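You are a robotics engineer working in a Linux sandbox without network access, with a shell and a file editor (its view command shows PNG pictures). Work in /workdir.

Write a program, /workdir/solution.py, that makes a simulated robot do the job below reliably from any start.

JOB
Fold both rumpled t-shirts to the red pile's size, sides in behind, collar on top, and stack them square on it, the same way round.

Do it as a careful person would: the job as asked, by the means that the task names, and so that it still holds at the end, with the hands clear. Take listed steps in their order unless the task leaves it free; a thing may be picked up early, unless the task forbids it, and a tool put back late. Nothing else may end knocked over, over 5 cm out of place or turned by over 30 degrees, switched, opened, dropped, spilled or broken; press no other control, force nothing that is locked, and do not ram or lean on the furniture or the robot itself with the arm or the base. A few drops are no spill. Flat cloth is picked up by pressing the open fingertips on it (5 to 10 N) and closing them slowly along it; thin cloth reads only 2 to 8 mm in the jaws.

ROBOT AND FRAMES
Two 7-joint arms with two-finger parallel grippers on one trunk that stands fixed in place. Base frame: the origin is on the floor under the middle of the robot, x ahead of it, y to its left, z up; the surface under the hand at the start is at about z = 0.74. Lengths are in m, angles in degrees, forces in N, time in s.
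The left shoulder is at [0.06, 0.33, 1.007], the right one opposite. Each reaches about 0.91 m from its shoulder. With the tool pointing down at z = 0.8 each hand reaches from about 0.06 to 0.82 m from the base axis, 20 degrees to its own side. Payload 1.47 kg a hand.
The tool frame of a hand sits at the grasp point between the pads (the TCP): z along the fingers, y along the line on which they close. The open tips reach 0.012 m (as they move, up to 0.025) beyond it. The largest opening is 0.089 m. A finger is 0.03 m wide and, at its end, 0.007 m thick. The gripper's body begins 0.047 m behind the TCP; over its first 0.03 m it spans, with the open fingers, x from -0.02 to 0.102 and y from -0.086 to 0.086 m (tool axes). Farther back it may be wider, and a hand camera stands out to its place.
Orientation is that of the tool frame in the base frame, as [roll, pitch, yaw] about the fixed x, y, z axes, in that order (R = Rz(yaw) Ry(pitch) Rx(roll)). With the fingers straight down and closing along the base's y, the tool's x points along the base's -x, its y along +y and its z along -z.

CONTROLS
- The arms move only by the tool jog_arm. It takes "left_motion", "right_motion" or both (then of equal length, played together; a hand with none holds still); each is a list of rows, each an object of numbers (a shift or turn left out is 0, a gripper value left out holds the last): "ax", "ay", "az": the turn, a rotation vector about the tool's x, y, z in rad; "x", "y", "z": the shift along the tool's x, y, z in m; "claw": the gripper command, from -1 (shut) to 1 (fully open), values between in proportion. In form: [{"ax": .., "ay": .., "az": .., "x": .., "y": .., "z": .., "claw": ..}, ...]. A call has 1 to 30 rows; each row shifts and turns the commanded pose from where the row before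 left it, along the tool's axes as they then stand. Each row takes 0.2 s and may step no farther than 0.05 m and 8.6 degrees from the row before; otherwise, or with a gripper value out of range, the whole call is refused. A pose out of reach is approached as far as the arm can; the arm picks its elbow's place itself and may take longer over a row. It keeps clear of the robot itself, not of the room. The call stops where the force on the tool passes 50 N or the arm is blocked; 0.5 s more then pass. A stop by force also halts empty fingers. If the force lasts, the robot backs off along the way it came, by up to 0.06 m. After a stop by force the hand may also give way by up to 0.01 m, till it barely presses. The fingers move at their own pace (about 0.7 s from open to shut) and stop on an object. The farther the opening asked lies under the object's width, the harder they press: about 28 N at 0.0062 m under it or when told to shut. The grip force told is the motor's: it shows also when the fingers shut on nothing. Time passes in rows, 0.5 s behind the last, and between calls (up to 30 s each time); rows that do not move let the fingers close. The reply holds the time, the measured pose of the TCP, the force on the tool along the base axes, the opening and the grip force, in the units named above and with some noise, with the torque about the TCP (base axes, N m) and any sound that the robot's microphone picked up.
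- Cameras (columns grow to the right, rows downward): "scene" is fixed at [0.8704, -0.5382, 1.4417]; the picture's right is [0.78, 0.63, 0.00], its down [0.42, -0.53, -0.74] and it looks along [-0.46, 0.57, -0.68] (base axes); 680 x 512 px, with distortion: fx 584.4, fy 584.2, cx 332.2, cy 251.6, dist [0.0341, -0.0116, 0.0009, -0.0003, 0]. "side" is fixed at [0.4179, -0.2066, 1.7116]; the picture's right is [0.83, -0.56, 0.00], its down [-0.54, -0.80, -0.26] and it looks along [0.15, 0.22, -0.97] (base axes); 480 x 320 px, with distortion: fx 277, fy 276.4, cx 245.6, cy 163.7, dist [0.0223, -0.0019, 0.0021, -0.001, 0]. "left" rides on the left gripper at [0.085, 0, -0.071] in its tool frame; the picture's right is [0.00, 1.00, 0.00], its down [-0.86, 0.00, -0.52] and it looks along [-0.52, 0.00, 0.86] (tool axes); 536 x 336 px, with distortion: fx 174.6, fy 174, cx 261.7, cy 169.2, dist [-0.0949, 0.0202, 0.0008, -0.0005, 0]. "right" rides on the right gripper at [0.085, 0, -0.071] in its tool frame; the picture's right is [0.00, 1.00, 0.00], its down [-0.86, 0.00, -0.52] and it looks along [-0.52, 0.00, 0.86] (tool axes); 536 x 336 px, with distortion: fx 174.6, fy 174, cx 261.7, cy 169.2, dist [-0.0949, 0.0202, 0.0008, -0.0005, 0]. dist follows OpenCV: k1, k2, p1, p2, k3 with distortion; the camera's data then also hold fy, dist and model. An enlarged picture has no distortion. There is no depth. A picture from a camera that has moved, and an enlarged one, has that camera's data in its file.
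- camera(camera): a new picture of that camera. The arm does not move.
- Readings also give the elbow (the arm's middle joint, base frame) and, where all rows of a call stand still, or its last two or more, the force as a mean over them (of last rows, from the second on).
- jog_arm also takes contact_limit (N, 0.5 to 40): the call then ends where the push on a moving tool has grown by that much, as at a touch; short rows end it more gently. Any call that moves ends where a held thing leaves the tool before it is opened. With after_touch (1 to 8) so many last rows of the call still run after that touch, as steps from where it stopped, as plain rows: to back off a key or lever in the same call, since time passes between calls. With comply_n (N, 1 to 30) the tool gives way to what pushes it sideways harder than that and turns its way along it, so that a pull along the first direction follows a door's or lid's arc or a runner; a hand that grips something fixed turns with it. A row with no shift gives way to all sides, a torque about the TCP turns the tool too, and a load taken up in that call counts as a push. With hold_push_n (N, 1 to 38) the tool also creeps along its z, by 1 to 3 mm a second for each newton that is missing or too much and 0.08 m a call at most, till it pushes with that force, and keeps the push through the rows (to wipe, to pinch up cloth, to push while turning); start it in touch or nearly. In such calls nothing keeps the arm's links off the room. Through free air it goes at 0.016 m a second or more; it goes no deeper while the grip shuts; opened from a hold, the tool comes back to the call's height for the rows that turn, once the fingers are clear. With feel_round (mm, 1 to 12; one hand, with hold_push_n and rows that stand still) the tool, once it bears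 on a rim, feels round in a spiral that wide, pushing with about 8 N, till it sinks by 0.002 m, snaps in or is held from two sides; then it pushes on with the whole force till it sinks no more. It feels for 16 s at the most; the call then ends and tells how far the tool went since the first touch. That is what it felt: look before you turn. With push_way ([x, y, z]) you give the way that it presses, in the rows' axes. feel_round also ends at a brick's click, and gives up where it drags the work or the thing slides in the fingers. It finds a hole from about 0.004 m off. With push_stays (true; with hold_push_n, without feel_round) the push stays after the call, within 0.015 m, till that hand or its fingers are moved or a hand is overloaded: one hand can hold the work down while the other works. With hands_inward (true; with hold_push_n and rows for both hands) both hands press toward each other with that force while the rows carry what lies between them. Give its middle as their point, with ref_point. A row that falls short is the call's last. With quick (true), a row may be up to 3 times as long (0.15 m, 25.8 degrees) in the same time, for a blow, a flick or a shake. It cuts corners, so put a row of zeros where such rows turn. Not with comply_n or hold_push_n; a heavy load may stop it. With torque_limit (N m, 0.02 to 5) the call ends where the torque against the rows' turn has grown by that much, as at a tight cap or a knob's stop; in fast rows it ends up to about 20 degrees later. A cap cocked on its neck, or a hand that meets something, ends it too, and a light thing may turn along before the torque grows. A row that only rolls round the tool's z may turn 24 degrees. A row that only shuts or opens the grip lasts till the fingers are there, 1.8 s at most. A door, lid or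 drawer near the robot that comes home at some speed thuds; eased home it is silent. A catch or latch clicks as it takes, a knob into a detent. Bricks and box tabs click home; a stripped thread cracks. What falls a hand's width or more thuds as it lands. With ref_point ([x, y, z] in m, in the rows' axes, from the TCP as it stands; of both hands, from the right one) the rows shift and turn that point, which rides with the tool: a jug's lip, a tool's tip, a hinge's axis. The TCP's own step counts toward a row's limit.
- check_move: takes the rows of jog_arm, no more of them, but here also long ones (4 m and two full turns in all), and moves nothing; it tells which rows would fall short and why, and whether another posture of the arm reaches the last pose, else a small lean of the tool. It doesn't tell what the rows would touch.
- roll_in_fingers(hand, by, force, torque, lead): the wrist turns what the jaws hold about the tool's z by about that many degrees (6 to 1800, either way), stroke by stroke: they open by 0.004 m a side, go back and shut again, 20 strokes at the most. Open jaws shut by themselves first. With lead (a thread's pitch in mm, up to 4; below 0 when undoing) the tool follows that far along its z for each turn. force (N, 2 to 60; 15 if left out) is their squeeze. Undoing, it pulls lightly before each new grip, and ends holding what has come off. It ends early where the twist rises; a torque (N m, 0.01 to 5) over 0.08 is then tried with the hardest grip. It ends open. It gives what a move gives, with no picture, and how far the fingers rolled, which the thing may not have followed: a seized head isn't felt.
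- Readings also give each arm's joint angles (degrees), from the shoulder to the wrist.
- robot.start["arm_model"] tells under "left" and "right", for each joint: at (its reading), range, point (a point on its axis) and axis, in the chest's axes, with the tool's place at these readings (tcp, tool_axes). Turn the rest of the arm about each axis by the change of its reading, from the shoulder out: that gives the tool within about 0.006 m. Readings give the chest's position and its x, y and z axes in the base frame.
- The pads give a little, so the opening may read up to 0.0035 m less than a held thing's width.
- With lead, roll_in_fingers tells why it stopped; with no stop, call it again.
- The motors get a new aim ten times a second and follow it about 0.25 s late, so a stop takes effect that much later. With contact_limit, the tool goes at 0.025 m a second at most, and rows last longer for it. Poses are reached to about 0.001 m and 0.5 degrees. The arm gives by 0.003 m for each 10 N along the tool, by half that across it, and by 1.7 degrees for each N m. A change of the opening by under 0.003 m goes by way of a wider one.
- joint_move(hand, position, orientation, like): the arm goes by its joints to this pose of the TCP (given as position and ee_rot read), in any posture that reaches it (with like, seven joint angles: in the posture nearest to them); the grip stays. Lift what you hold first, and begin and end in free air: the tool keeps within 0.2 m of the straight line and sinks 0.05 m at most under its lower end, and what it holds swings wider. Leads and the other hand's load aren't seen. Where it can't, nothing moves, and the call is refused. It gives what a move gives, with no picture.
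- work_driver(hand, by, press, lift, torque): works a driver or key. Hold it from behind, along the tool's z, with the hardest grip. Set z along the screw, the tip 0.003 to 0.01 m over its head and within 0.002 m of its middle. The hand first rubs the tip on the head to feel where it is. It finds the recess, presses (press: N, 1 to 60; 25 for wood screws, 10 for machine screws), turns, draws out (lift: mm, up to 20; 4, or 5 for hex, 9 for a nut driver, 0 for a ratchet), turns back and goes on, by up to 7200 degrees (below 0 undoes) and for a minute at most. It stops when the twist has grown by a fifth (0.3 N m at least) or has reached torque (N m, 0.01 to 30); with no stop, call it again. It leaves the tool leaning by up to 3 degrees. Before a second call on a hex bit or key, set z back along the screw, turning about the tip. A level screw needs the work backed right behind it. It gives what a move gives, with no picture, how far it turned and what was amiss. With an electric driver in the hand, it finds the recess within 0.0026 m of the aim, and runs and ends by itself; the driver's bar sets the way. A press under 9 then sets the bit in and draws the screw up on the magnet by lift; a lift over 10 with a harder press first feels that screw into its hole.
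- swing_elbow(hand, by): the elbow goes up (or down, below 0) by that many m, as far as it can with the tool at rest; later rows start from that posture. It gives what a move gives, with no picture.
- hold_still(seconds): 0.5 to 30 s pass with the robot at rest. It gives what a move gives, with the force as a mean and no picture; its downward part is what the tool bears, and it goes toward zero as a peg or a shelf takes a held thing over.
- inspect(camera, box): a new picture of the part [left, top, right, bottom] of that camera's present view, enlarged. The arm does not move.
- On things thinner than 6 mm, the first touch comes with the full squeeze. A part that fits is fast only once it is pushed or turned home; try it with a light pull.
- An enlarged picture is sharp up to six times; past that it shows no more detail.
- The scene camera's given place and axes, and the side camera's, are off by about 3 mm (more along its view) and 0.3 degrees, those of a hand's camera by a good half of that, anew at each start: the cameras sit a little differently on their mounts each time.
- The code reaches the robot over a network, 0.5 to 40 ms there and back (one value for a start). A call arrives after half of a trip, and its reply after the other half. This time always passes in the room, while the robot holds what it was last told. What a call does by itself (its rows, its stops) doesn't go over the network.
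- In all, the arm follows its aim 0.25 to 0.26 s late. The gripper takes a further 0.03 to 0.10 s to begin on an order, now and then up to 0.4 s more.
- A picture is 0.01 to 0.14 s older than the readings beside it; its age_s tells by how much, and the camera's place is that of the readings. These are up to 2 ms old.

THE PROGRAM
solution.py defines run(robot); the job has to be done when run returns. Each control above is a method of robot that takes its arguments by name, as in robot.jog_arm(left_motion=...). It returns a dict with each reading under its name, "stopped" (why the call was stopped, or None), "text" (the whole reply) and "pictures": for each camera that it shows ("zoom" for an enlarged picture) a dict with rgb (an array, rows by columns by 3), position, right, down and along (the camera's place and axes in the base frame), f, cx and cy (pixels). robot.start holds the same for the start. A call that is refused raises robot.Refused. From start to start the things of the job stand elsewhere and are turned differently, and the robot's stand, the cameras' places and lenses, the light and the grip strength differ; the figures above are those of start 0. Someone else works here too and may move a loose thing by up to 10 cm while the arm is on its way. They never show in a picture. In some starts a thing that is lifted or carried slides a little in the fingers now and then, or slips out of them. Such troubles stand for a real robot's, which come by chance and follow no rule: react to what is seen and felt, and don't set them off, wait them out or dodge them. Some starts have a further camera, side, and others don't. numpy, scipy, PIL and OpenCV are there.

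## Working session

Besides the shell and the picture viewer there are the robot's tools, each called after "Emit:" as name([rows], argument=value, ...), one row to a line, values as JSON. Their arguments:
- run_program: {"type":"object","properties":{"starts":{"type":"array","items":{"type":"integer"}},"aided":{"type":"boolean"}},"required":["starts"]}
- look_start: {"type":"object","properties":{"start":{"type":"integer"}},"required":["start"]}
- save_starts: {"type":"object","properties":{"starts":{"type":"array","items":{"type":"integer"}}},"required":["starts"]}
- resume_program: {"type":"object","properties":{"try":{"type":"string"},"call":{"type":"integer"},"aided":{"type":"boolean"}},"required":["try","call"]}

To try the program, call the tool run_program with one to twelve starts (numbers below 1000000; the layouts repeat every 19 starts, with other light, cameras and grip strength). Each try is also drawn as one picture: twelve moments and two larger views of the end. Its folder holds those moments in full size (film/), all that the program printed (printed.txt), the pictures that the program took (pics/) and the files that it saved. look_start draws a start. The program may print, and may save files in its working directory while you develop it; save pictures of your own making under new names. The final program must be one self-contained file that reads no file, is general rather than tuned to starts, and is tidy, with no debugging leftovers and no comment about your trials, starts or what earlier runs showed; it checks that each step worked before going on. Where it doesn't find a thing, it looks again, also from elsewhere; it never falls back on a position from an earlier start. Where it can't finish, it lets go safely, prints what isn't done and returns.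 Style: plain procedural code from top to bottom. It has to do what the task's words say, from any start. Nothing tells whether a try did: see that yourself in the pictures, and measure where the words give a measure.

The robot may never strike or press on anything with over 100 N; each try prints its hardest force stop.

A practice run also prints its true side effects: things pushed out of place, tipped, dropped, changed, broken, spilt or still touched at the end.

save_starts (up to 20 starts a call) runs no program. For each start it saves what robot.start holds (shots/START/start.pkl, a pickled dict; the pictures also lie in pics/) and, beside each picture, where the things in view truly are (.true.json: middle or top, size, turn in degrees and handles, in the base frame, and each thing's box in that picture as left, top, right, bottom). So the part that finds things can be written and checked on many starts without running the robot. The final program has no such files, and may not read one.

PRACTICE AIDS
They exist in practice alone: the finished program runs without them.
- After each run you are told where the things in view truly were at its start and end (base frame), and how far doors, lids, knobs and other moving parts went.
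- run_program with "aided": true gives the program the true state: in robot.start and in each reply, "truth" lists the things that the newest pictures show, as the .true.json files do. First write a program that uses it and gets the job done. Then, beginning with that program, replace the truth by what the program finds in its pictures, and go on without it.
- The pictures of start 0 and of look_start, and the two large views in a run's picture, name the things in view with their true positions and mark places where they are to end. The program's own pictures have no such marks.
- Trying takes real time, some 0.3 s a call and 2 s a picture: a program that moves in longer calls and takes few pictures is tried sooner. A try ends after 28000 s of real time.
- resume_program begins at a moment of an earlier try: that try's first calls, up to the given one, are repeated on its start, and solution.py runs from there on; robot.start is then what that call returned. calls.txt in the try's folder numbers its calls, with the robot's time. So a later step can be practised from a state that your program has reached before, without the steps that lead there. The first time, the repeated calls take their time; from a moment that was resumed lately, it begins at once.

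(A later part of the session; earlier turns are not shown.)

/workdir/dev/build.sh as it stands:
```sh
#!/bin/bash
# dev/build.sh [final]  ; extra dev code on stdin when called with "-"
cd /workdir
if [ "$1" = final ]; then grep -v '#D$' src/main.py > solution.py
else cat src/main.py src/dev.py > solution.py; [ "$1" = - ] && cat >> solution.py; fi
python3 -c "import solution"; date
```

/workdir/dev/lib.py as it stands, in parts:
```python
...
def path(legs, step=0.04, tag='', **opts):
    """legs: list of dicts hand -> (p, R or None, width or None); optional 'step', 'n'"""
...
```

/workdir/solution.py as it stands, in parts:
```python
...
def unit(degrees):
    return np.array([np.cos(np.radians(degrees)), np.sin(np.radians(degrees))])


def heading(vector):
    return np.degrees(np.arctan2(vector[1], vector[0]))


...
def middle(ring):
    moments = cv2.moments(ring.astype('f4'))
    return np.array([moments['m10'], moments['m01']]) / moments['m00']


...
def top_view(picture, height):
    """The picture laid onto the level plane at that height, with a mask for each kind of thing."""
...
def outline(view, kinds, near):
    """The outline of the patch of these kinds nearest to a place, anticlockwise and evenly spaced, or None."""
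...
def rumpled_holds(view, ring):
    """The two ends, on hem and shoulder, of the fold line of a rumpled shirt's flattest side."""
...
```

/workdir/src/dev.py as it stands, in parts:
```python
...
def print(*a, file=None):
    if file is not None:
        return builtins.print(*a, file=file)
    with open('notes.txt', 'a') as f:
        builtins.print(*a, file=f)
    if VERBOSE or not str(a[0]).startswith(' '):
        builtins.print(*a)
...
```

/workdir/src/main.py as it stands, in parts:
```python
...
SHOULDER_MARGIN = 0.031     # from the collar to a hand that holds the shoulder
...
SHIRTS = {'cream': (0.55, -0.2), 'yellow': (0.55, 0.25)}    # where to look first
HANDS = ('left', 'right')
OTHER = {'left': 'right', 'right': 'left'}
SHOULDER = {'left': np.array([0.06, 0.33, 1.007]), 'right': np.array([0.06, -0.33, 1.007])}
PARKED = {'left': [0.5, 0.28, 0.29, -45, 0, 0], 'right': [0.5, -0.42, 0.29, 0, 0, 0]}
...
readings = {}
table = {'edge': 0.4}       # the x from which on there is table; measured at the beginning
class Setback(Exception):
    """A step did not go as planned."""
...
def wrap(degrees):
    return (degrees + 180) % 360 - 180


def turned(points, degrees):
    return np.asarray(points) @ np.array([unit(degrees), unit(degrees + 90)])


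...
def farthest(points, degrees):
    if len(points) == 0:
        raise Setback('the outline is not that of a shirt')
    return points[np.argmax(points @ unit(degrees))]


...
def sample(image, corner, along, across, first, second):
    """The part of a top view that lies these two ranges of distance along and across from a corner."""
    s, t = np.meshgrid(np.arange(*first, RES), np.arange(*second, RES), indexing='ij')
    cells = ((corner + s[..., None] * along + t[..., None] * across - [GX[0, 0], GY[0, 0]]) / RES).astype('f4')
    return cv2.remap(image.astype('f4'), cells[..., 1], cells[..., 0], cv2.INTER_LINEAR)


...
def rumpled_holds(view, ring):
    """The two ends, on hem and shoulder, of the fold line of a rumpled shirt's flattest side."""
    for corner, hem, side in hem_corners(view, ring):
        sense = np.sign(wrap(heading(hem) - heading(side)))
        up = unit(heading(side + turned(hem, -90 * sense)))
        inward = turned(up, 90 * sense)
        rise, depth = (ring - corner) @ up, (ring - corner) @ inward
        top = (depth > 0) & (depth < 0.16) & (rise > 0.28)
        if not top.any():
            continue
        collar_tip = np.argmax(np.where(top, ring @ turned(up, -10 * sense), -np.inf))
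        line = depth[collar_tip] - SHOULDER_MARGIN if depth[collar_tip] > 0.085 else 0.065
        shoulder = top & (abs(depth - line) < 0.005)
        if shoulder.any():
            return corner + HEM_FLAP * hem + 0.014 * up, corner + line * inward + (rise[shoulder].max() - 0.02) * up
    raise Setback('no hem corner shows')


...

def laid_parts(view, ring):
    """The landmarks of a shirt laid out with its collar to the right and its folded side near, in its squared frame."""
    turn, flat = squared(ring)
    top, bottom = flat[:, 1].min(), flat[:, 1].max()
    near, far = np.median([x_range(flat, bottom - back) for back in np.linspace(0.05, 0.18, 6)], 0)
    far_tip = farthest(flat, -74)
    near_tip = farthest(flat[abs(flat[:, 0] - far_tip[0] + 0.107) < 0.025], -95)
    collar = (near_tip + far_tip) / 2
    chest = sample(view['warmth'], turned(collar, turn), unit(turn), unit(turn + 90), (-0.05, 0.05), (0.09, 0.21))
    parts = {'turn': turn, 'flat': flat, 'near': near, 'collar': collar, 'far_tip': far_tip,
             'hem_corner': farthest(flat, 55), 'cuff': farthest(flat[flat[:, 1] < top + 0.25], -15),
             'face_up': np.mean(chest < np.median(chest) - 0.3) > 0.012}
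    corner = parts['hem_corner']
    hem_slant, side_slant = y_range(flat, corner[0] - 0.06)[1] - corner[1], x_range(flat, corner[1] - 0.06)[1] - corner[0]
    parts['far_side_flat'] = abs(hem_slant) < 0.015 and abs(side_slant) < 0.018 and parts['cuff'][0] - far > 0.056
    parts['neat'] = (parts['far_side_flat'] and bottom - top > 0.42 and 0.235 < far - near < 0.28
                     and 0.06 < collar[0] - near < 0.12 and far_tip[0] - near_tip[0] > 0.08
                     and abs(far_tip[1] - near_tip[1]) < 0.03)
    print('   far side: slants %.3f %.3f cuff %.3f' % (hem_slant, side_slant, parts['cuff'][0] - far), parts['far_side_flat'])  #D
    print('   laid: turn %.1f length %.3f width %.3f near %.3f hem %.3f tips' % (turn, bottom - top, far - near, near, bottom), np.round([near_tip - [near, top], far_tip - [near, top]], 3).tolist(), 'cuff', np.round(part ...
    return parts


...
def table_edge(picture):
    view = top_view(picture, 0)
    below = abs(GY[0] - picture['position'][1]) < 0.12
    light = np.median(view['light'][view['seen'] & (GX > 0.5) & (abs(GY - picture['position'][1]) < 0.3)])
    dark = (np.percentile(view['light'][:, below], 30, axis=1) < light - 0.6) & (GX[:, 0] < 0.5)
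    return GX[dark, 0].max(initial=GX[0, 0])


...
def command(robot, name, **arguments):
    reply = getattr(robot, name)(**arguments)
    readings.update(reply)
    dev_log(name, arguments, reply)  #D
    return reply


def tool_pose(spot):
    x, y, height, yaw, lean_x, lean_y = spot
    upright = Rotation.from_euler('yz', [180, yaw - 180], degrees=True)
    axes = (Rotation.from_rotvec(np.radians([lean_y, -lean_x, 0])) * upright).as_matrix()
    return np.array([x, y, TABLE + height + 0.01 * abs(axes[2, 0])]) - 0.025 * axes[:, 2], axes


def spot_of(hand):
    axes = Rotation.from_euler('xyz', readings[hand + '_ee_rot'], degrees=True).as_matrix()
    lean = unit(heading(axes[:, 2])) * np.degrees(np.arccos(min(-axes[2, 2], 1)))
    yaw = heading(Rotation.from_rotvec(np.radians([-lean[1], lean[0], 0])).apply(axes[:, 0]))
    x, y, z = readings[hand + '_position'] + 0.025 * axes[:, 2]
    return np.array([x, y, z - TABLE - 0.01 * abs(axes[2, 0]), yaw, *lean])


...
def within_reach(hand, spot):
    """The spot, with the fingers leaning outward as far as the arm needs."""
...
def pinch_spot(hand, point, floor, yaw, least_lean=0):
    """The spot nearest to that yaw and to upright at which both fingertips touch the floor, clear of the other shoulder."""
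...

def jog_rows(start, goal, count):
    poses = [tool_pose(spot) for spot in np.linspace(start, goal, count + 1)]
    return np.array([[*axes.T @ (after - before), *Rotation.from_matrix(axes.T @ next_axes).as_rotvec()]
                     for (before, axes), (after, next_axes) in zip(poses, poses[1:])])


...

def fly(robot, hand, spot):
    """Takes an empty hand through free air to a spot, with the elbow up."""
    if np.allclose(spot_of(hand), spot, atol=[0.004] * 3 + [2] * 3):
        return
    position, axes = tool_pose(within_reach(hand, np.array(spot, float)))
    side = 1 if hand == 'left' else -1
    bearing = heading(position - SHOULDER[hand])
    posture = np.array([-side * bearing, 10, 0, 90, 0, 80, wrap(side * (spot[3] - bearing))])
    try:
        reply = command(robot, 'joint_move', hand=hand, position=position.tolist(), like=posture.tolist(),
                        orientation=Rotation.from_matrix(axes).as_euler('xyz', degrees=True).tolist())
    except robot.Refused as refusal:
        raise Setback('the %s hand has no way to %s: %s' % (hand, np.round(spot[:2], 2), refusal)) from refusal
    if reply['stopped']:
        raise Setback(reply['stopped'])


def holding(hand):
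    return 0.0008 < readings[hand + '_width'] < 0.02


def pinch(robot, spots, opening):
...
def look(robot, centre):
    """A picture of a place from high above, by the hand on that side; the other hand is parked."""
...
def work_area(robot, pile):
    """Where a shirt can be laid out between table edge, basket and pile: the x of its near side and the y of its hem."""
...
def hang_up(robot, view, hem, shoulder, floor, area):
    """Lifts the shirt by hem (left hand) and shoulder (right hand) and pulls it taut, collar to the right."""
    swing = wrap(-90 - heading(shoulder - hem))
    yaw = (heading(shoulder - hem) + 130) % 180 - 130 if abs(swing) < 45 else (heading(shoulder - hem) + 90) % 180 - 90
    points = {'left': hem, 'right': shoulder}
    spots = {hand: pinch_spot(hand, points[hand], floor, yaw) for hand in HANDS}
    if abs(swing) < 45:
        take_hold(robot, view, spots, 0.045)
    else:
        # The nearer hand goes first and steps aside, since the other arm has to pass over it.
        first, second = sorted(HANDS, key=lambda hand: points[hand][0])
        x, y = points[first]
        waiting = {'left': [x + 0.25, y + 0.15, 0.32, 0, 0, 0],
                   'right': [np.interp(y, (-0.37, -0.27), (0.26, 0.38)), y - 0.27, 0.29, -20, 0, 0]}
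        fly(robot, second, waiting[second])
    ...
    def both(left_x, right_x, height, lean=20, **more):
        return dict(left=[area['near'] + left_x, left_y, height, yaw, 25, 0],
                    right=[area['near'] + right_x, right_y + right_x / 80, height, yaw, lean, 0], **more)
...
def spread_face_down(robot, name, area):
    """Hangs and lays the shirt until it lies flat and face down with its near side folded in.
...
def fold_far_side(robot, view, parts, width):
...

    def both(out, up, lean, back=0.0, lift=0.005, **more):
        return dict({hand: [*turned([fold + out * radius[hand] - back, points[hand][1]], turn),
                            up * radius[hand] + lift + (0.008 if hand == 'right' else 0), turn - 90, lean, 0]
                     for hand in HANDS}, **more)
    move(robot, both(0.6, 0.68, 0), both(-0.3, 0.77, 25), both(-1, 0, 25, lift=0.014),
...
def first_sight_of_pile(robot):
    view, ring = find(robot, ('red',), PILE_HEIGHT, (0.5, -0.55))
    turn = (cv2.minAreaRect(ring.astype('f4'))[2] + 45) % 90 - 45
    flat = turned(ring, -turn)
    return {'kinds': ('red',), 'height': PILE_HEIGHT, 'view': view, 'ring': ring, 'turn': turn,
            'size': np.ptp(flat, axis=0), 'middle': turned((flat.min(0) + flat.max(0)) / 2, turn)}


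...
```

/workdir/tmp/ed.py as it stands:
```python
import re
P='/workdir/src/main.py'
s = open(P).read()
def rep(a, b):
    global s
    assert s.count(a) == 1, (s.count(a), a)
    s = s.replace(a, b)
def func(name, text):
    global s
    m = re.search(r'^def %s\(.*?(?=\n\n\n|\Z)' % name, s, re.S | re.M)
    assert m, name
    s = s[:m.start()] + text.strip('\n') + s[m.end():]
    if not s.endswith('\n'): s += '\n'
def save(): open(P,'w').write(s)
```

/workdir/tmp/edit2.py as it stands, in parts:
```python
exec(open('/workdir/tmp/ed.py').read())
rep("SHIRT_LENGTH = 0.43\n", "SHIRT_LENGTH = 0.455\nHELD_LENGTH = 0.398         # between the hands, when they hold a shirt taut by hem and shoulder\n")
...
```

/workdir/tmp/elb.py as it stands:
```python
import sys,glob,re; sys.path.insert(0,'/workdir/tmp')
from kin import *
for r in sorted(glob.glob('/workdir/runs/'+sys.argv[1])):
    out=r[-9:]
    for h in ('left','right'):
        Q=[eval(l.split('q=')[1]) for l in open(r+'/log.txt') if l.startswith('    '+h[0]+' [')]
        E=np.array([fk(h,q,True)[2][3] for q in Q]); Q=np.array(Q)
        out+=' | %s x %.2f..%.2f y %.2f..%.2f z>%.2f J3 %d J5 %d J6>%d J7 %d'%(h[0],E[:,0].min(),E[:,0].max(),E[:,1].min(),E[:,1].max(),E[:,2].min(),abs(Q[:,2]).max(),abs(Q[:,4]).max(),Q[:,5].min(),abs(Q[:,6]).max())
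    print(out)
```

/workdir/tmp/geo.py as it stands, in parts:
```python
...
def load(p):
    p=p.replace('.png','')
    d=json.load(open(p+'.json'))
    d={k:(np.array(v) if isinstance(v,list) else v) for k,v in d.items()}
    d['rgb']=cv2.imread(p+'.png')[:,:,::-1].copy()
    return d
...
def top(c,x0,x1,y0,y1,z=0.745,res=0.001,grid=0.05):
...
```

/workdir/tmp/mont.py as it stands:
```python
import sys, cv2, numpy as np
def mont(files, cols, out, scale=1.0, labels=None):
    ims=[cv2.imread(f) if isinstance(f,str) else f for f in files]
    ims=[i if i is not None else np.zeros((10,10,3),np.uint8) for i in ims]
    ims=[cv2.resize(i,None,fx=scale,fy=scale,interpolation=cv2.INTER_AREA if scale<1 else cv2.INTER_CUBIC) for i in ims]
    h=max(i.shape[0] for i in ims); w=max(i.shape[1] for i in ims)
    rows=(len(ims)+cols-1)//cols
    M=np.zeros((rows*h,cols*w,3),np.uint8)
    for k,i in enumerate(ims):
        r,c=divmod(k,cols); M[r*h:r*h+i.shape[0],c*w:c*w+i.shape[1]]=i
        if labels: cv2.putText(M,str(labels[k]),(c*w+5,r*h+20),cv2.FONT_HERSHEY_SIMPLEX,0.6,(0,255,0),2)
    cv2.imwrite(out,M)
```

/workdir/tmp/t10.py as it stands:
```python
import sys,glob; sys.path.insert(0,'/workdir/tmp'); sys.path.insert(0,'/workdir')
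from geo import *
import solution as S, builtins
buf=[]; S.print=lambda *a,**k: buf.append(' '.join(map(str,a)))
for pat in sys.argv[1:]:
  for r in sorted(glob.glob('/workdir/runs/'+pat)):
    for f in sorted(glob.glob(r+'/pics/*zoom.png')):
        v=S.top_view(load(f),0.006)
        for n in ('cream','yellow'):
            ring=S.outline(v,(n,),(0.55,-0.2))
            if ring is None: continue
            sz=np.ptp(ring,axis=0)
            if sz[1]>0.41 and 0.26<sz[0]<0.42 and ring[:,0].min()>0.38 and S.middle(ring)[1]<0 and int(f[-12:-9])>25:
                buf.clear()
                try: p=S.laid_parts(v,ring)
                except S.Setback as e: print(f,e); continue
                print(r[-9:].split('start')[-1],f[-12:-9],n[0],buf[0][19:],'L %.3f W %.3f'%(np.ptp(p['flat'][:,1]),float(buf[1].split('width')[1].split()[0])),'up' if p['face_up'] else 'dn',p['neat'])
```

```bash
cd /workdir && tail -42 runs/031_start900013/log.txt | cut -c1-200; cat runs/031_start900013/printed.txt | cut -c1-600; python3 tmp/elb.py '031*' | head -40
```

```text
jog_arm 28 t=334.7 real=3401
    l [0.475, 0.249, 0.201, 30.076, -0.044, -9.938] F=[1.0, 1.0, -0.5] w=0.0887 q=[-102, 26, 115, 128, -15, 62, 52]
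    r [0.617, -0.019, 0.199, 0.1, -0.2, -0.1] F=[0.0, -0.3, 0.0] w=0.0889 q=[37, 36, -12, 68, 7, 77, 25]
jog_arm 1 t=336.2 real=3402
    l [0.476, 0.25, 0.217, 30.173, 0.11, -9.975] F=[0.2, -0.6, 0.2] w=0.0887 q=[-103, 27, 117, 126, -16, 64, 52]
    r [0.617, -0.02, 0.213, 0.0, -0.3, -0.1] F=[0.2, -0.3, 0.5] w=0.0889 q=[37, 36, -12, 66, 7, 79, 25]
jog_arm 1 t=337.4 real=3404
    l [0.476, 0.25, 0.216, 30.173, 0.11, -9.975] F=[0.7, -0.2, 0.8] w=0.0402 q=[-103, 27, 116, 126, -16, 64, 52]
    r [0.617, -0.019, 0.215, 0.0, -0.2, -0.1] F=[0.1, 0.2, -0.5] w=0.0399 q=[37, 36, -12, 66, 7, 80, 26]
jog_arm 1 t=338.2 real=3404
    l [0.475, 0.248, 0.216, 30.173, 0.11, -9.975] F=[0.0, -0.6, 0.6] w=0.0402 q=[-103, 27, 117, 126, -16, 64, 53]
    r [0.616, -0.019, 0.214, 0.0, -0.2, -0.1] F=[-0.6, -0.2, 0.6] w=0.0399 q=[37, 35, -12, 66, 7, 79, 26]
jog_arm 1 t=339.4 real=3406
    l [0.476, 0.281, 0.216, 30.002, -0.456, -10.049] F=[-0.1, 0.1, 0.5] w=0.0883 q=[-106, 28, 116, 126, -16, 66, 49]
    r [0.617, -0.019, 0.213, 0.5, -0.199, -0.102] F=[0.0, -0.2, 0.2] w=0.0885 q=[37, 36, -12, 66, 7, 79, 25]
joint_move right t=341.2 real=3408
    l [0.476, 0.281, 0.216, 29.994, -0.37, -10.0] F=[-0.8, 0.6, 0.7] w=0.0883 q=[-106, 28, 116, 126, -16, 66, 49]
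    r [0.66, -0.528, 0.22, 2.808, -8.118, -1.89] F=[-0.7, -0.5, -0.2] w=0.0885 q=[-15, 45, -3, 47, -2, 95, -20]
camera right t=-1.0 real=3410
jog_arm 4 t=342.8 real=3412
    l [0.476, 0.281, 0.216, 29.994, -0.37, -10.0] F=[0.1, -0.1, -0.4] w=0.0883 q=[-106, 28, 116, 126, -16, 66, 49]
    r [0.659, -0.527, 0.079, 2.689, -11.991, -0.465] F=[0.1, -0.6, 0.0] w=0.0885 q=[-15, 51, -2, 59, -2, 81, -19]
jog_arm 3 t=346.9 real=3416
    l [0.476, 0.281, 0.216, 29.994, -0.37, -10.0] F=[-0.2, -0.2, -0.9] w=0.0883 q=[-106, 28, 116, 126, -16, 66, 49]
    r [0.66, -0.527, -0.008, 2.689, -12.091, -0.469] F=[-0.8, 0.0, 0.9] w=0.0885 q=[-15, 57, -2, 63, -2, 71, -19]
jog_arm 7 t=349.6 real=3477
    l [0.476, 0.281, 0.216, 29.994, -0.37, -10.0] F=[-1.0, 0.1, -0.3] w=0.0883 q=[-106, 28, 116, 126, -16, 66, 49]
    r [0.538, -0.529, -0.01, 2.689, -12.091, -0.469] F=[-0.2, 0.3, 0.0] w=0.0885 q=[-17, 35, -4, 104, -3, 53, -21]
jog_arm 6 t=351.3 real=3479
    l [0.476, 0.281, 0.216, 29.994, -0.37, -10.0] F=[-0.2, -0.4, -0.4] w=0.0883 q=[-106, 28, 116, 126, -16, 66, 49]
    r [0.572, -0.526, 0.159, 2.632, -11.974, -0.846] F=[-0.4, -0.3, 0.0] w=0.0885 q=[-16, 27, -4, 86, -3, 78, -21]
joint_move left t=354.5 real=3482
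    l [0.501, 0.28, 0.291, -45.0, -0.071, -0.071] F=[-0.5, -0.6, -0.1] w=0.0883 q=[7, -7, 0, 110, 0, 77, -38]
    r [0.573, -0.526, 0.16, 2.642, -11.969, -0.947] F=[0.4, 0.7, -0.2] w=0.0885 q=[-16, 27, -4, 86, -3, 78, -21]
joint_move right t=355.8 real=3483
    l [0.5, 0.279, 0.29, -45.0, -0.212, -0.071] F=[0.6, -0.2, -0.3] w=0.0883 q=[7, -7, 0, 110, 0, 77, -38]
    r [0.501, -0.53, 0.455, 0.099, 0.3, -0.199] F=[-0.1, -0.2, -0.5] w=0.0885 q=[-20, 11, -5, 61, 1, 108, -25]
camera right t=-1.0 real=3485
inspect right t=-1.0 real=3487
joint_move right t=358.5 real=3490
    l [0.5, 0.28, 0.29, -45.0, -0.212, -0.071] F=[0.2, 0.6, -0.4] w=0.0883 q=[7, -7, 0, 110, 0, 77, -38]
    r [0.5, -0.421, 0.29, 0.1, 0.0, -0.1] F=[-0.6, 0.1, 0.4] w=0.0885 q=[-12, -6, 0, 109, 0, 77, -12]
Not done: folding and stacking the yellow shirt (the left hand has no way to [0.5  0.28]: it found no way there; nothing moved).
art100034 | l x 0.03..0.31 y 0.06..0.42 z>1.03 J3 53 J5 39 J6>24 J7 149 | r x -0.15..0.33 y -0.49..-0.21 z>1.13 J3 31 J5 27 J6>7 J7 149
tart10023 | l x 0.04..0.30 y 0.05..0.37 z>1.07 J3 86 J5 38 J6>26 J7 164 | r x -0.14..0.33 y -0.52..-0.16 z>1.14 J3 120 J5 34 J6>6 J7 150
start1010 | l x 0.03..0.30 y 0.06..0.36 z>1.06 J3 56 J5 45 J6>21 J7 166 | r x -0.09..0.33 y -0.49..-0.14 z>1.13 J3 51 J5 70 J6>-9 J7 163
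art200026 | l x 0.06..0.30 y 0.06..0.33 z>1.06 J3 29 J5 23 J6>36 J7 167 | r x 0.03..0.30 y -0.37..-0.29 z>1.19 J3 31 J5 15 J6>24 J7 94
art300024 | l x -0.02..0.31 y 0.09..0.45 z>1.10 J3 119 J5 47 J6>26 J7 160 | r x -0.12..0.34 y -0.47..-0.14 z>1.11 J3 117 J5 36 J6>7 J7 138
art400007 | l x 0.02..0.34 y 0.06..0.41 z>1.04 J3 51 J5 37 J6>20 J7 152 | r x -0.07..0.35 y -0.51..-0.17 z>1.07 J3 63 J5 37 J6>9 J7 133
art500013 | l x 0.03..0.32 y 0.05..0.53 z>1.10 J3 106 J5 58 J6>21 J7 147 | r x -0.15..0.35 y -0.45..-0.09 z>1.07 J3 65 J5 26 J6>6 J7 149
start5024 | l x -0.02..0.31 y 0.08..0.41 z>1.08 J3 86 J5 40 J6>26 J7 159 | r x -0.15..0.33 y -0.49..-0.14 z>1.14 J3 125 J5 34 J6>6 J7 148
art600016 | l x 0.02..0.31 y 0.06..0.34 z>1.05 J3 67 J5 38 J6>27 J7 161 | r x -0.15..0.33 y -0.49..-0.14 z>1.14 J3 52 J5 33 J6>7 J7 146
art700023 | l x 0.05..0.31 y 0.05..0.35 z>1.03 J3 55 J5 37 J6>19 J7 165 | r x -0.12..0.33 y -0.52..-0.18 z>1.14 J3 35 J5 36 J6>8 J7 148
art800015 | l x 0.01..0.32 y 0.09..0.47 z>1.10 J3 122 J5 47 J6>23 J7 148 | r x 0.02..0.34 y -0.47..-0.09 z>1.11 J3 114 J5 36 J6>25 J7 140
art900013 | l x 0.01..0.31 y 0.10..0.47 z>1.10 J3 122 J5 47 J6>25 J7 148 | r x -0.14..0.34 y -0.46..-0.08 z>1.10 J3 120 J5 36 J6>6 J7 147
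```

```bash
cd /workdir && cat > tmp/yh.py <<'E'
import sys,glob,re; sys.path.insert(0,'/workdir/tmp'); sys.path.insert(0,'/workdir')
from geo import *
import solution as S
S.print=lambda *a,**k:None
ims=[];lab=[]
for pat in sys.argv[1:]:
  for r in sorted(glob.glob('/workdir/runs/'+pat)):
    N=open(r+'/notes.txt').read().split('\n') if glob.glob(r+'/notes.txt') else open(r+'/printed.txt').read().split('\n')
    i=[k for k,l in enumerate(N) if l.startswith('  hang yellow')]
    if not i: continue
    tip=[l for l in N[i[0]:] if 'laid:' in l]
    if not tip: continue
    tip=re.search(r'tips \[\[(\S+),',tip[0]).group(1)
    last=None
    for f in sorted(glob.glob(r+'/pics/*zoom.png')):
        p=load(f); v=S.top_view(p,0.006); ring=S.outline(v,('yellow',),(0.5,0.3))
        if ring is not None and S.middle(ring)[1]>0.12: last=(p,v,ring)
    p,v,ring=last; h,s=S.rumpled_holds(v,ring)
    b=(s[0]-.07,s[0]+.11,s[1]-.09,s[1]+.11); im=top(p,*b,0.746,0.0006,0.05)
    P=lambda q:(int((b[3]-q[1])/0.0006),int((b[1]-q[0])/0.0006))
    cv2.circle(im,P(s),4,(0,0,255),-1); d=S.unit(S.heading(s-h)+90)*0.0225; cv2.line(im,P(s-d),P(s+d),(0,0,255),1)
    ims.append(im); lab.append('L%d tip %s'%(int(r.split('start')[-1])%19,tip))
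mont(ims,6,'/workdir/tmp/a.png',1,lab)
E
python3 tmp/yh.py '031*'
```

```text
(no output)
```

View /workdir/tmp/a.png

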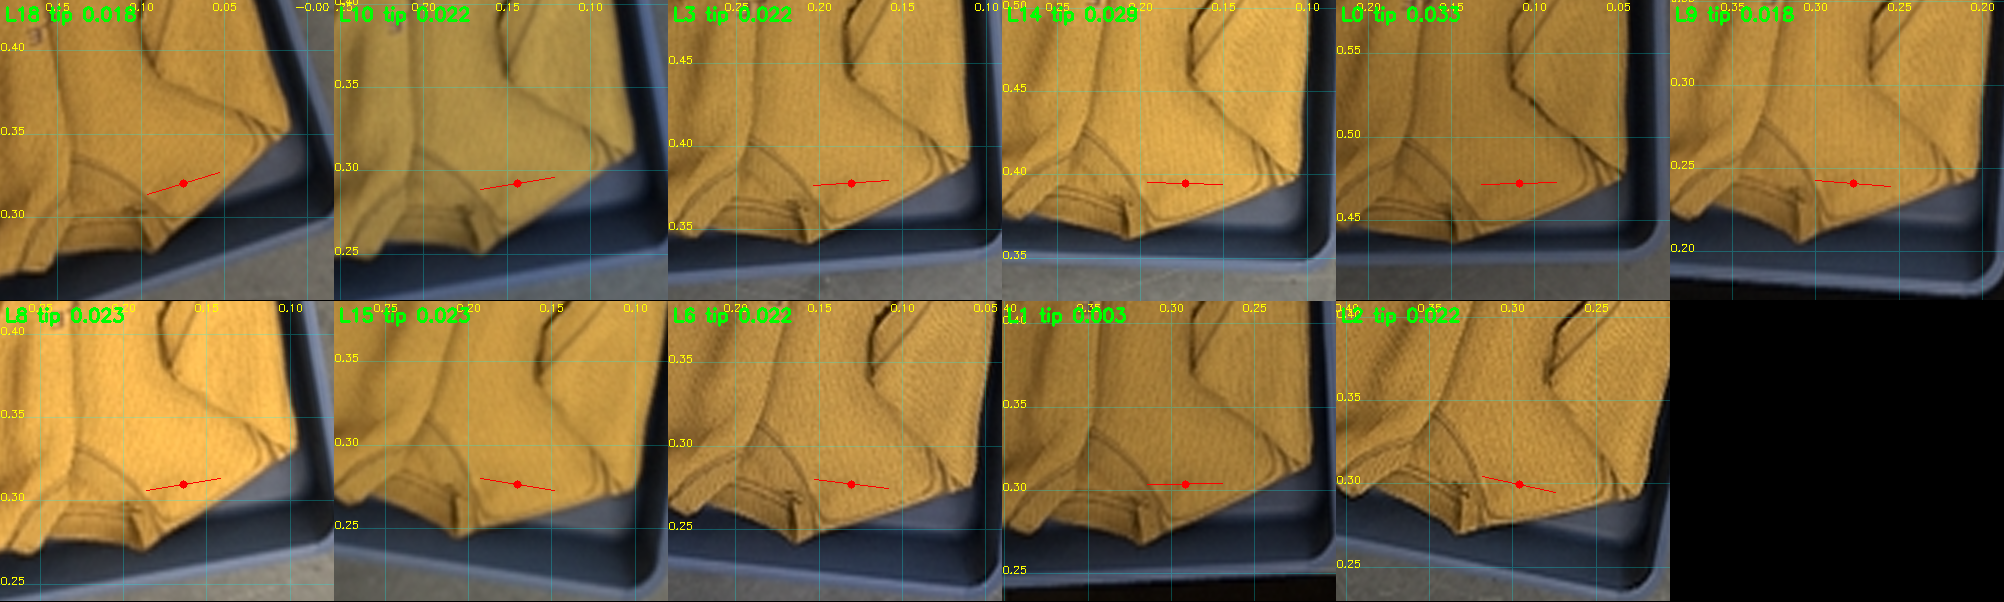

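```bash
cd /workdir && python3 - <<'E'
exec(open('/workdir/tmp/ed.py').read())
rep("line = depth[collar_tip] - SHOULDER_MARGIN if depth[collar_tip] > 0.085 else 0.065",
    "line = depth[collar_tip] - SHOULDER_MARGIN - 0.006 if depth[collar_tip] > 0.085 else 0.06")
rep('''def laid_parts(view, ring):''','''def shows_front(view, far_tip, turn):
    """Whether seams show where the deep front neckline would run, as plainly as they do on the back of the collar."""
    seams = cv2.morphologyEx(cv2.GaussianBlur(view['light'], (0, 0), 0.8), cv2.MORPH_BLACKHAT, np.ones((5, 5)))
    front, back = (np.percentile(sample(seams, turned(far_tip, turn), unit(turn), unit(turn + 90), across, down), 92)
                   for across, down in (((-0.04, -0.005), (0.04, 0.055)), ((-0.06, -0.03), (0.018, 0.036))))
    print('   neckline %.2f' % (front / back))  #D
    return front > back


def laid_parts(view, ring):''')
rep('''    collar = (near_tip + far_tip) / 2
    chest = sample(view['warmth'], turned(collar, turn), unit(turn), unit(turn + 90), (-0.05, 0.05), (0.09, 0.21))
    parts = {'turn': turn, 'flat': flat, 'near': near, 'collar': collar, 'far_tip': far_tip,
             'hem_corner': farthest(flat, 55), 'cuff': farthest(flat[flat[:, 1] < top + 0.25], -15),
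             'face_up': np.mean(chest < np.median(chest) - 0.3) > 0.012}
''','''    parts = {'turn': turn, 'flat': flat, 'near': near, 'far_tip': far_tip, 'hem_corner': farthest(flat, 55),
             'cuff': farthest(flat[flat[:, 1] < top + 0.25], -15), 'face_up': shows_front(view, far_tip, turn)}
''')
rep('''0.235 < far - near < 0.28
                     and 0.06 < collar[0] - near < 0.12 and''','''0.225 < far - near < 0.28
                     and 0.06 < (near_tip[0] + far_tip[0]) / 2 - near < 0.11 and''')
rep(""", 'print %.4f %.4f' % (np.mean(chest < np.median(chest) - 0.3), np.mean(chest < np.median(chest) - 0.45)), 'neat'""",""", 'up', parts['face_up'], 'neat'""")
func('fly','''
def fly(robot, hand, spot):
    """Takes an empty hand through free air to a spot; with the elbow up, if there is a way to that posture."""
    if np.allclose(spot_of(hand), spot, atol=[0.004] * 3 + [2] * 3):
        return
    position, axes = tool_pose(within_reach(hand, np.array(spot, float)))
    side = 1 if hand == 'left' else -1
    bearing = heading(position - SHOULDER[hand])
    elbow_up = np.array([-side * bearing, 10, 0, 90, 0, 80, wrap(side * (spot[3] - bearing))])
    for posture in np.linspace(elbow_up, readings[hand + '_joint angles'], 3):
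        try:
            reply = command(robot, 'joint_move', hand=hand, position=position.tolist(), like=posture.tolist(),
                            orientation=Rotation.from_matrix(axes).as_euler('xyz', degrees=True).tolist())
        except robot.Refused:
            print('   ! refused', hand, np.round(spot, 2), np.round(posture))  #D
            continue
        if reply['stopped']:
            raise Setback(reply['stopped'])
        return
    raise Setback('the %s hand has no way to %s' % (hand, np.round(spot[:2], 2)))
''')
rep('''def jog_rows(start, goal, count):''','''def edge_spot(hand, point, inward, floor, yaw):
    """The pinch spot at an edge of the cloth, as much farther in as the hand's turn and lean put a fingertip farther out."""
    spot = pinch_spot(hand, point, floor, yaw)
    deeper = 0.022 * abs(inward @ unit(spot[3] + 90)) + np.clip(inward @ spot[4:] / 1000, 0, 0.008)
    print('   deeper', hand, '%.3f' % deeper, np.round(spot[3:]))  #D
    return pinch_spot(hand, point + deeper * inward, floor, yaw)


def jog_rows(start, goal, count):''')
rep("spots = {hand: pinch_spot(hand, points[hand], floor, yaw) for hand in HANDS}\n    if abs(swing)",
    "spots = {hand: edge_spot(hand, points[hand], unit(heading(points[OTHER[hand]] - points[hand])), floor, yaw) for hand in HANDS}\n    if abs(swing)")
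rep("""    def both(out, up, lean, back=0.0, lift=0.005, **more):
        return dict({hand: [*turned([fold + out * radius[hand] - back, points[hand][1]], turn),
                            up * radius[hand] + lift + (0.008 if hand == 'right' else 0), turn - 90, lean, 0]
                     for hand in HANDS}, **more)""","""    def both(out, up, lean, back=0.0, lift=0.005, **more):
        return dict({hand: [*turned([fold + out * radius[hand] - back, points[hand][1]], turn),
                            up * radius[hand] + lift + higher, turn - 90, min(lean, most_lean), 0]
                     for hand, higher, most_lean in (('left', 0, 25), ('right', 0.008, 16))}, **more)""")
save()
E
cat > dev/e_first.py <<'E'

class Enough(BaseException): pass
def run(robot):
    readings.update(robot.start)
    fly(robot, 'right', PARKED['right'])
    table['edge'] = table_edge(look(robot, SHIRTS['cream'])[1])
    pile = first_sight_of_pile(robot)
    try:
        spread_face_down(robot, 'cream', work_area(robot, pile))
    except Enough:
        pass
_lp = laid_parts
def laid_parts(view, ring):
    p = _lp(view, ring); raise Enough
VERBOSE = True
E
dev/build.sh && sed -i "s/buf\[0\]\[19:\]/buf[0][3:],buf[1][19:]/; s/buf\[1\].split('width')/buf[2].split('width')/" tmp/t10.py && python3 tmp/t10.py '031*' | awk '{print $1,$2,$3,$5,$(NF-1),$NF}' | sort -k4 -n | tr '\n' ';'; (python3 tmp/mock.py 13 3 & python3 tmp/mock.py 0 18; wait) 2>&1 | cut -c1-330; dev/build.sh - < dev/e_first.py
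```

```text
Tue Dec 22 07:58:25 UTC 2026
art100034 219 y 0.07 dn True;art700023 222 y 0.07 dn True;art400007 221 y 0.11 dn True;1010 221 y 0.12 dn True;art800015 209 y 0.13 dn False;art300024 197 y 0.14 dn True;art500013 226 y 0.14 dn True;tart10023 223 y 0.14 dn True;art600016 219 y 0.16 dn True;5024 223 y 0.18 dn True;art900013 218 y 0.19 dn True;art500013 085 c 0.30 dn True;1010 075 c 0.34 dn True;art600016 084 c 0.36 dn True;5024 085 c 0.37 dn True;art100034 081 c 0.38 dn True;art800015 083 c 0.44 dn True;art400007 084 c 0.45 dn True;art900013 081 c 0.46 dn True;art300024 075 c 0.47 dn True;art700023 082 c 0.54 dn True;tart10023 085 c 0.56 dn True;art200026 206 c 0.99 dn False;art200026 225 c 1.43 up False;art200026 102 c 1.49 up False;art200026 124 c 1.89 up False;art100034 057 c 1.93 up False;art800015 229 y 2.13 up True;art900013 059 c 2.18 up False;5024 059 c 2.32 up False;art300024 052 c 2.44 up False;art400007 061 c 2.58 up False;art700023 059 c 2.72 up False;art500013 061 c 2.77 up False;art800015 059 c 2.78 up False;art600016 061 c 2.89 up False;tart10023 061 c 2.91 up False;1010 101 c 3.17 up True;1010 052 c 3.40 up False;art200026 165 c 3.65 up False;art200026 053 c 3.74 up False;art200026 077 c 4.50 up False;===== 13
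Not done: the cream shirt does not lie square on the pile.
sim 266 cpu 24 hang_up(0.083 27 49) lay_out(0.235 34 9) -(0.296 13 72) fold_far(0.207 25 15) fold_in_(0.032 35 15) push_pil(0.338 11 17) pick_up_(0.057 24 37) lay_on_p(0.054 30 20)
===== 3
sim 263 cpu 24 hang_up(0.077 25 48) lay_out(0.244 33 7) -(0.268 14 72) fold_far(0.210 25 16) fold_in_(0.032 35 13) push_pil(0.304 12 35) pick_up_(0.062 24 34) lay_on_p(0.054 29 18)
===== 0
sim 275 cpu 23 hang_up(0.108 29 55) lay_out(0.243 35 7) -(0.283 19 72) fold_far(0.205 25 16) fold_in_(0.031 35 15) push_pil(0.331 12 17) pick_up_(0.054 24 35) lay_on_p(0.053 30 19)
===== 18
Not done: the cream shirt does not lie square on the pile.
sim 273 cpu 24 hang_up(0.107 28 45) lay_out(0.239 34 7) -(0.306 13 72) fold_far(0.206 25 15) fold_in_(0.032 35 15) push_pil(0.351 12 32) pick_up_(0.053 24 39) lay_on_p(0.054 32 21)
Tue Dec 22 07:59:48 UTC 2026
```

Emit:
run_program(starts=[200026,260,1010,400007,100034,10023,251,264])

```text
start 200026: the program ran to its end; ended at 67 s after 44 calls; force stops 0; side effects: none; picture: runs/032_start200026/film.png
truly, at the start (base frame, m): yellow t-shirt middle [0.521, 0.192, 0.753]; cream t-shirt middle [0.536, -0.313, 0.751]; sample basket middle [0.535, 0.212, 0.765], turned -84.0 degrees
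truly, at the end (base frame, m): yellow t-shirt middle [0.521, 0.192, 0.753]; cream t-shirt middle [0.537, -0.287, 0.746]; sample basket middle [0.535, 0.212, 0.765], turned -84.0 degrees
   area: edge 0.292 hem 0.003 between -0.076 0.033
  hang cream [ 0.389 -0.387] [ 0.678 -0.382] False
   deeper left 0.022 [-39.  16. -13.]
   deeper right 0.000 [1. 0. 0.]
   drift left [ 0.411 -0.387] [ 0.003  -0.0015] match 0.99
   pressed [(0.0024, 5.3)]
   widths [0.0035]
   drift right [ 0.678 -0.382] [-0.009  -0.0165] match 0.88
   pressed [(0.0008, 5.2)]
   widths [0.0047]
   span 0.357 0.0032 0.0039
   neckline 3.12
   far side: slants -0.008 0.015 cuff 0.120 True
   laid: turn -2.9 length 0.463 width 0.241 near 0.426 hem -0.007 tips [[0.076, 0.0], [0.185, 0.013]] cuff [0.361 0.154] up True neat False

start 260: the program ran to its end; ended at 63 s after 44 calls; force stops 0; side effects: none; picture: runs/032_start260/film.png
truly, at the start (base frame, m): yellow t-shirt middle [0.521, 0.192, 0.753]; cream t-shirt middle [0.536, -0.313, 0.751]; sample basket middle [0.535, 0.212, 0.765], turned -84.0 degrees
truly, at the end (base frame, m): yellow t-shirt middle [0.521, 0.192, 0.753]; cream t-shirt middle [0.539, -0.29, 0.745]; sample basket middle [0.535, 0.212, 0.765], turned -84.0 degrees
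   area: edge 0.295 hem 0.001 between -0.079 0.031
  hang cream [ 0.393 -0.389] [ 0.683 -0.385] False
   deeper left 0.021 [-34.  18. -12.]
   deeper right 0.000 [1. 0. 0.]
   drift left [ 0.414 -0.389] [0.0015 0.0015] match 0.99
   pressed [(0.0027, 5.8)]
   widths [0.0035]
   drift right [ 0.683 -0.385] [-0.0105 -0.018 ] match 0.88
   pressed [(0.0011, 4.1)]
   widths [0.0036]
   span 0.355 0.0035 0.0036
   neckline 2.79
   far side: slants -0.004 0.008 cuff 0.108 True
   laid: turn 0.9 length 0.455 width 0.259 near 0.409 hem -0.054 tips [[0.07, 0.0], [0.179, 0.006]] cuff [0.367 0.136] up True neat False

start 1010: the program ran to its end; ended at 64 s after 43 calls; force stops 0; side effects: none; picture: runs/032_start1010/film.png
truly, at the start (base frame, m): yellow t-shirt middle [0.517, 0.254, 0.753]; cream t-shirt middle [0.512, -0.255, 0.751]; sample basket middle [0.532, 0.274, 0.765], turned -86.0 degrees
truly, at the end (base frame, m): yellow t-shirt middle [0.517, 0.254, 0.753]; cream t-shirt middle [0.544, -0.254, 0.746]; sample basket middle [0.532, 0.274, 0.765], turned -86.0 degrees
   area: edge 0.246 hem 0.030 between -0.028 0.099
  hang cream [ 0.383 -0.353] [ 0.667 -0.302] False
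   deeper left 0.019 [-20.  13.  -5.]
   deeper right 0.000 [10.  0.  0.]
   drift left [ 0.401 -0.35 ] [0.0015 0.    ] match 0.99
   pressed [(0.0017, 5.5)]
   widths [0.0035]
   drift right [ 0.667 -0.302] [-0.009  -0.0195] match 0.95
   pressed [(0.0007, 5.0)]
   widths [0.0038]
   span 0.353 0.0033 0.0038
   neckline 3.45
   far side: slants -0.005 0.005 cuff 0.108 True
   laid: turn 0.9 length 0.455 width 0.258 near 0.411 hem -0.019 tips [[0.077, 0.0], [0.183, 0.012]] cuff [0.366 0.145] up True neat False

start 400007: the program ran to its end; ended at 70 s after 51 calls; force stops 0; side effects: none; picture: runs/032_start400007/film.png
truly, at the start (base frame, m): yellow t-shirt middle [0.612, 0.185, 0.753]; cream t-shirt middle [0.611, -0.268, 0.751]; sample basket middle [0.628, 0.205, 0.765], turned -89.0 degrees
truly, at the end (base frame, m): yellow t-shirt middle [0.612, 0.185, 0.753]; cream t-shirt middle [0.572, -0.253, 0.745]; sample basket middle [0.628, 0.205, 0.765], turned -89.0 degrees
   area: edge 0.396 hem 0.008 between -0.030 0.036
  hang cream [ 0.461 -0.33 ] [ 0.752 -0.354] False
   deeper left 0.014 [-20.  17.  -6.]
   deeper right 0.000 [-5.  0. -0.]
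   drift left [ 0.475 -0.331] [ 0.0015 -0.003 ] match 0.99
   pressed [(0.0018, 5.5)]
   widths [0.0058]
   drift right [ 0.752 -0.354] [-0.012 -0.018] match 0.95
   pressed [(0.0009, 4.6)]
   widths [0.0036]
   span 0.367 0.004 0.0036
   neckline 3.29
   far side: slants -0.005 0.011 cuff 0.098 True
   laid: turn 0.6 length 0.454 width 0.270 near 0.438 hem -0.016 tips [[0.079, 0.0], [0.188, 0.005]] cuff [0.368 0.15 ] up True neat False

start 100034: the program ran to its end; ended at 67 s after 50 calls; force stops 0; side effects: none; picture: runs/032_start100034/film.png
truly, at the start (base frame, m): yellow t-shirt middle [0.446, 0.179, 0.753]; cream t-shirt middle [0.484, -0.289, 0.751]; sample basket middle [0.456, 0.203, 0.765], turned -72.0 degrees
truly, at the end (base frame, m): yellow t-shirt middle [0.446, 0.179, 0.753]; cream t-shirt middle [0.55, -0.249, 0.745]; sample basket middle [0.456, 0.203, 0.765], turned -72.0 degrees
   area: edge 0.193 hem -0.005 between -0.027 0.010
  hang cream [ 0.333 -0.35 ] [ 0.623 -0.368] False
   deeper left 0.012 [-14.   8.  -2.]
   deeper right 0.000 [-4.  0. -0.]
   drift left [ 0.345 -0.351] [ 0.003  -0.0015] match 0.99
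   pressed [(0.0014, 5.1)]
   widths [0.0035]
   drift right [ 0.623 -0.368] [-0.009  -0.0285] match 0.92
   pressed [(0.0005, 7.3)]
   widths [0.0039]
   span 0.370 0.0032 0.0039
   neckline 2.29
   far side: slants -0.006 0.013 cuff 0.092 True
   laid: turn -0.2 length 0.461 width 0.270 near 0.415 hem 0.004 tips [[0.091, 0.0], [0.202, 0.01]] cuff [0.362 0.159] up True neat False

start 10023: the program ran to its end; ended at 70 s after 48 calls; force stops 0; side effects: none; picture: runs/032_start10023/film.png
truly, at the start (base frame, m): yellow t-shirt middle [0.427, 0.23, 0.753]; cream t-shirt middle [0.427, -0.306, 0.751]; sample basket middle [0.439, 0.252, 0.765], turned -80.0 degrees; folded red t-shirt middle [0.416, -0.625, 0.771], turned -89.0 degrees
truly, at the end (base frame, m): yellow t-shirt middle [0.427, 0.23, 0.753]; cream t-shirt middle [0.546, -0.242, 0.745]; sample basket middle [0.439, 0.252, 0.765], turned -80.0 degrees
   area: edge 0.195 hem 0.030 between -0.076 0.072
  hang cream [ 0.278 -0.371] [ 0.569 -0.382] False
   deeper left 0.015 [-22.   7.  -3.]
   deeper right 0.000 [-2.  0. -0.]
   drift left [ 0.293 -0.371] [ 0.003  -0.0015] match 1.00
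   pressed [(0.0016, 4.8)]
   widths [0.004]
   drift right [ 0.569 -0.382] [-0.009 -0.027] match 0.93
   pressed [(0.0011, 5.2)]
   widths [0.0031]
   span 0.368 0.004 0.0031
   neckline 2.29
   far side: slants -0.007 0.009 cuff 0.096 True
   laid: turn 1.4 length 0.463 width 0.264 near 0.411 hem -0.003 tips [[0.086, 0.0], [0.196, 0.01]] cuff [0.359 0.16 ] up True neat False

start 251: the program ran to its end; ended at 61 s after 42 calls; force stops 0; side effects: none; picture: runs/032_start251/film.png
truly, at the start (base frame, m): yellow t-shirt middle [0.532, 0.259, 0.753]; cream t-shirt middle [0.557, -0.258, 0.751]; sample basket middle [0.547, 0.279, 0.765], turned -85.0 degrees
truly, at the end (base frame, m): yellow t-shirt middle [0.532, 0.259, 0.753]; cream t-shirt middle [0.544, -0.236, 0.745]; sample basket middle [0.547, 0.279, 0.765], turned -85.0 degrees
   area: edge 0.291 hem 0.030 between -0.027 0.100
  hang cream [ 0.393 -0.285] [ 0.672 -0.373] False
   deeper left 0.000 [-18.   0.  -0.]
   deeper right 0.000 [-18.   0.  -0.]
   drift left [ 0.393 -0.285] [ 0.0045 -0.0015] match 1.00
   pressed [(0.0011, 4.4)]
   widths [0.0036]
   drift right [ 0.672 -0.373] [-0.009 -0.012] match 0.96
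   pressed [(0.001, 4.8)]
   widths [0.0037]
   span 0.382 0.0036 0.0032
   neckline 2.81
   far side: slants -0.005 0.011 cuff 0.093 True
   laid: turn 0.1 length 0.459 width 0.271 near 0.409 hem 0.009 tips [[0.08, 0.0], [0.19, 0.006]] cuff [0.364 0.139] up True neat False

start 264: the program ran to its end; ended at 66 s after 48 calls; force stops 0; side effects: none; picture: runs/032_start264/film.png
truly, at the start (base frame, m): yellow t-shirt middle [0.444, 0.209, 0.753]; cream t-shirt middle [0.401, -0.317, 0.751]; sample basket middle [0.46, 0.229, 0.765], turned -89.0 degrees
truly, at the end (base frame, m): yellow t-shirt middle [0.444, 0.209, 0.753]; cream t-shirt middle [0.542, -0.275, 0.745]; sample basket middle [0.46, 0.229, 0.765], turned -89.0 degrees
   area: edge 0.195 hem 0.030 between -0.081 0.064
  hang cream [ 0.258 -0.396] [ 0.548 -0.39 ] False
   deeper left 0.024 [-74.   3. -10.]
   deeper right 0.000 [1. 0. 0.]
   drift left [ 0.282 -0.396] [0.0045 0.0045] match 1.00
   pressed [(0.0016, 4.1)]
   widths [0.0029]
   drift right [ 0.548 -0.39 ] [-0.0105 -0.0195] match 0.92
   pressed [(0.0007, 6.3)]
   widths [0.0037]
   span 0.352 0.0027 0.0037
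   neckline 2.50
   far side: slants -0.006 0.010 cuff 0.113 True
   laid: turn -1.9 length 0.463 width 0.264 near 0.422 hem -0.009 tips [[0.086, 0.0], [0.196, 0.011]] cuff [0.377 0.147] up True neat False
```

```bash
cd /workdir && cat > tmp/lastzoom.py <<'E'
import sys,glob; sys.path.insert(0,'/workdir/tmp')
from geo import *
ims=[];lab=[]
for r in sorted(glob.glob('/workdir/runs/'+sys.argv[1])):
    f=sorted(glob.glob(r+'/pics/*zoom.png'))[-1]
    ims.append(top(load(f),0.36,0.85,-0.53,0.08,0.746,0.0013)); lab.append(r.split('start')[-1])
mont(ims,4,'/workdir/tmp/a.png',1,lab)
E
python3 tmp/lastzoom.py '032*'
```

```text
(no output)
```

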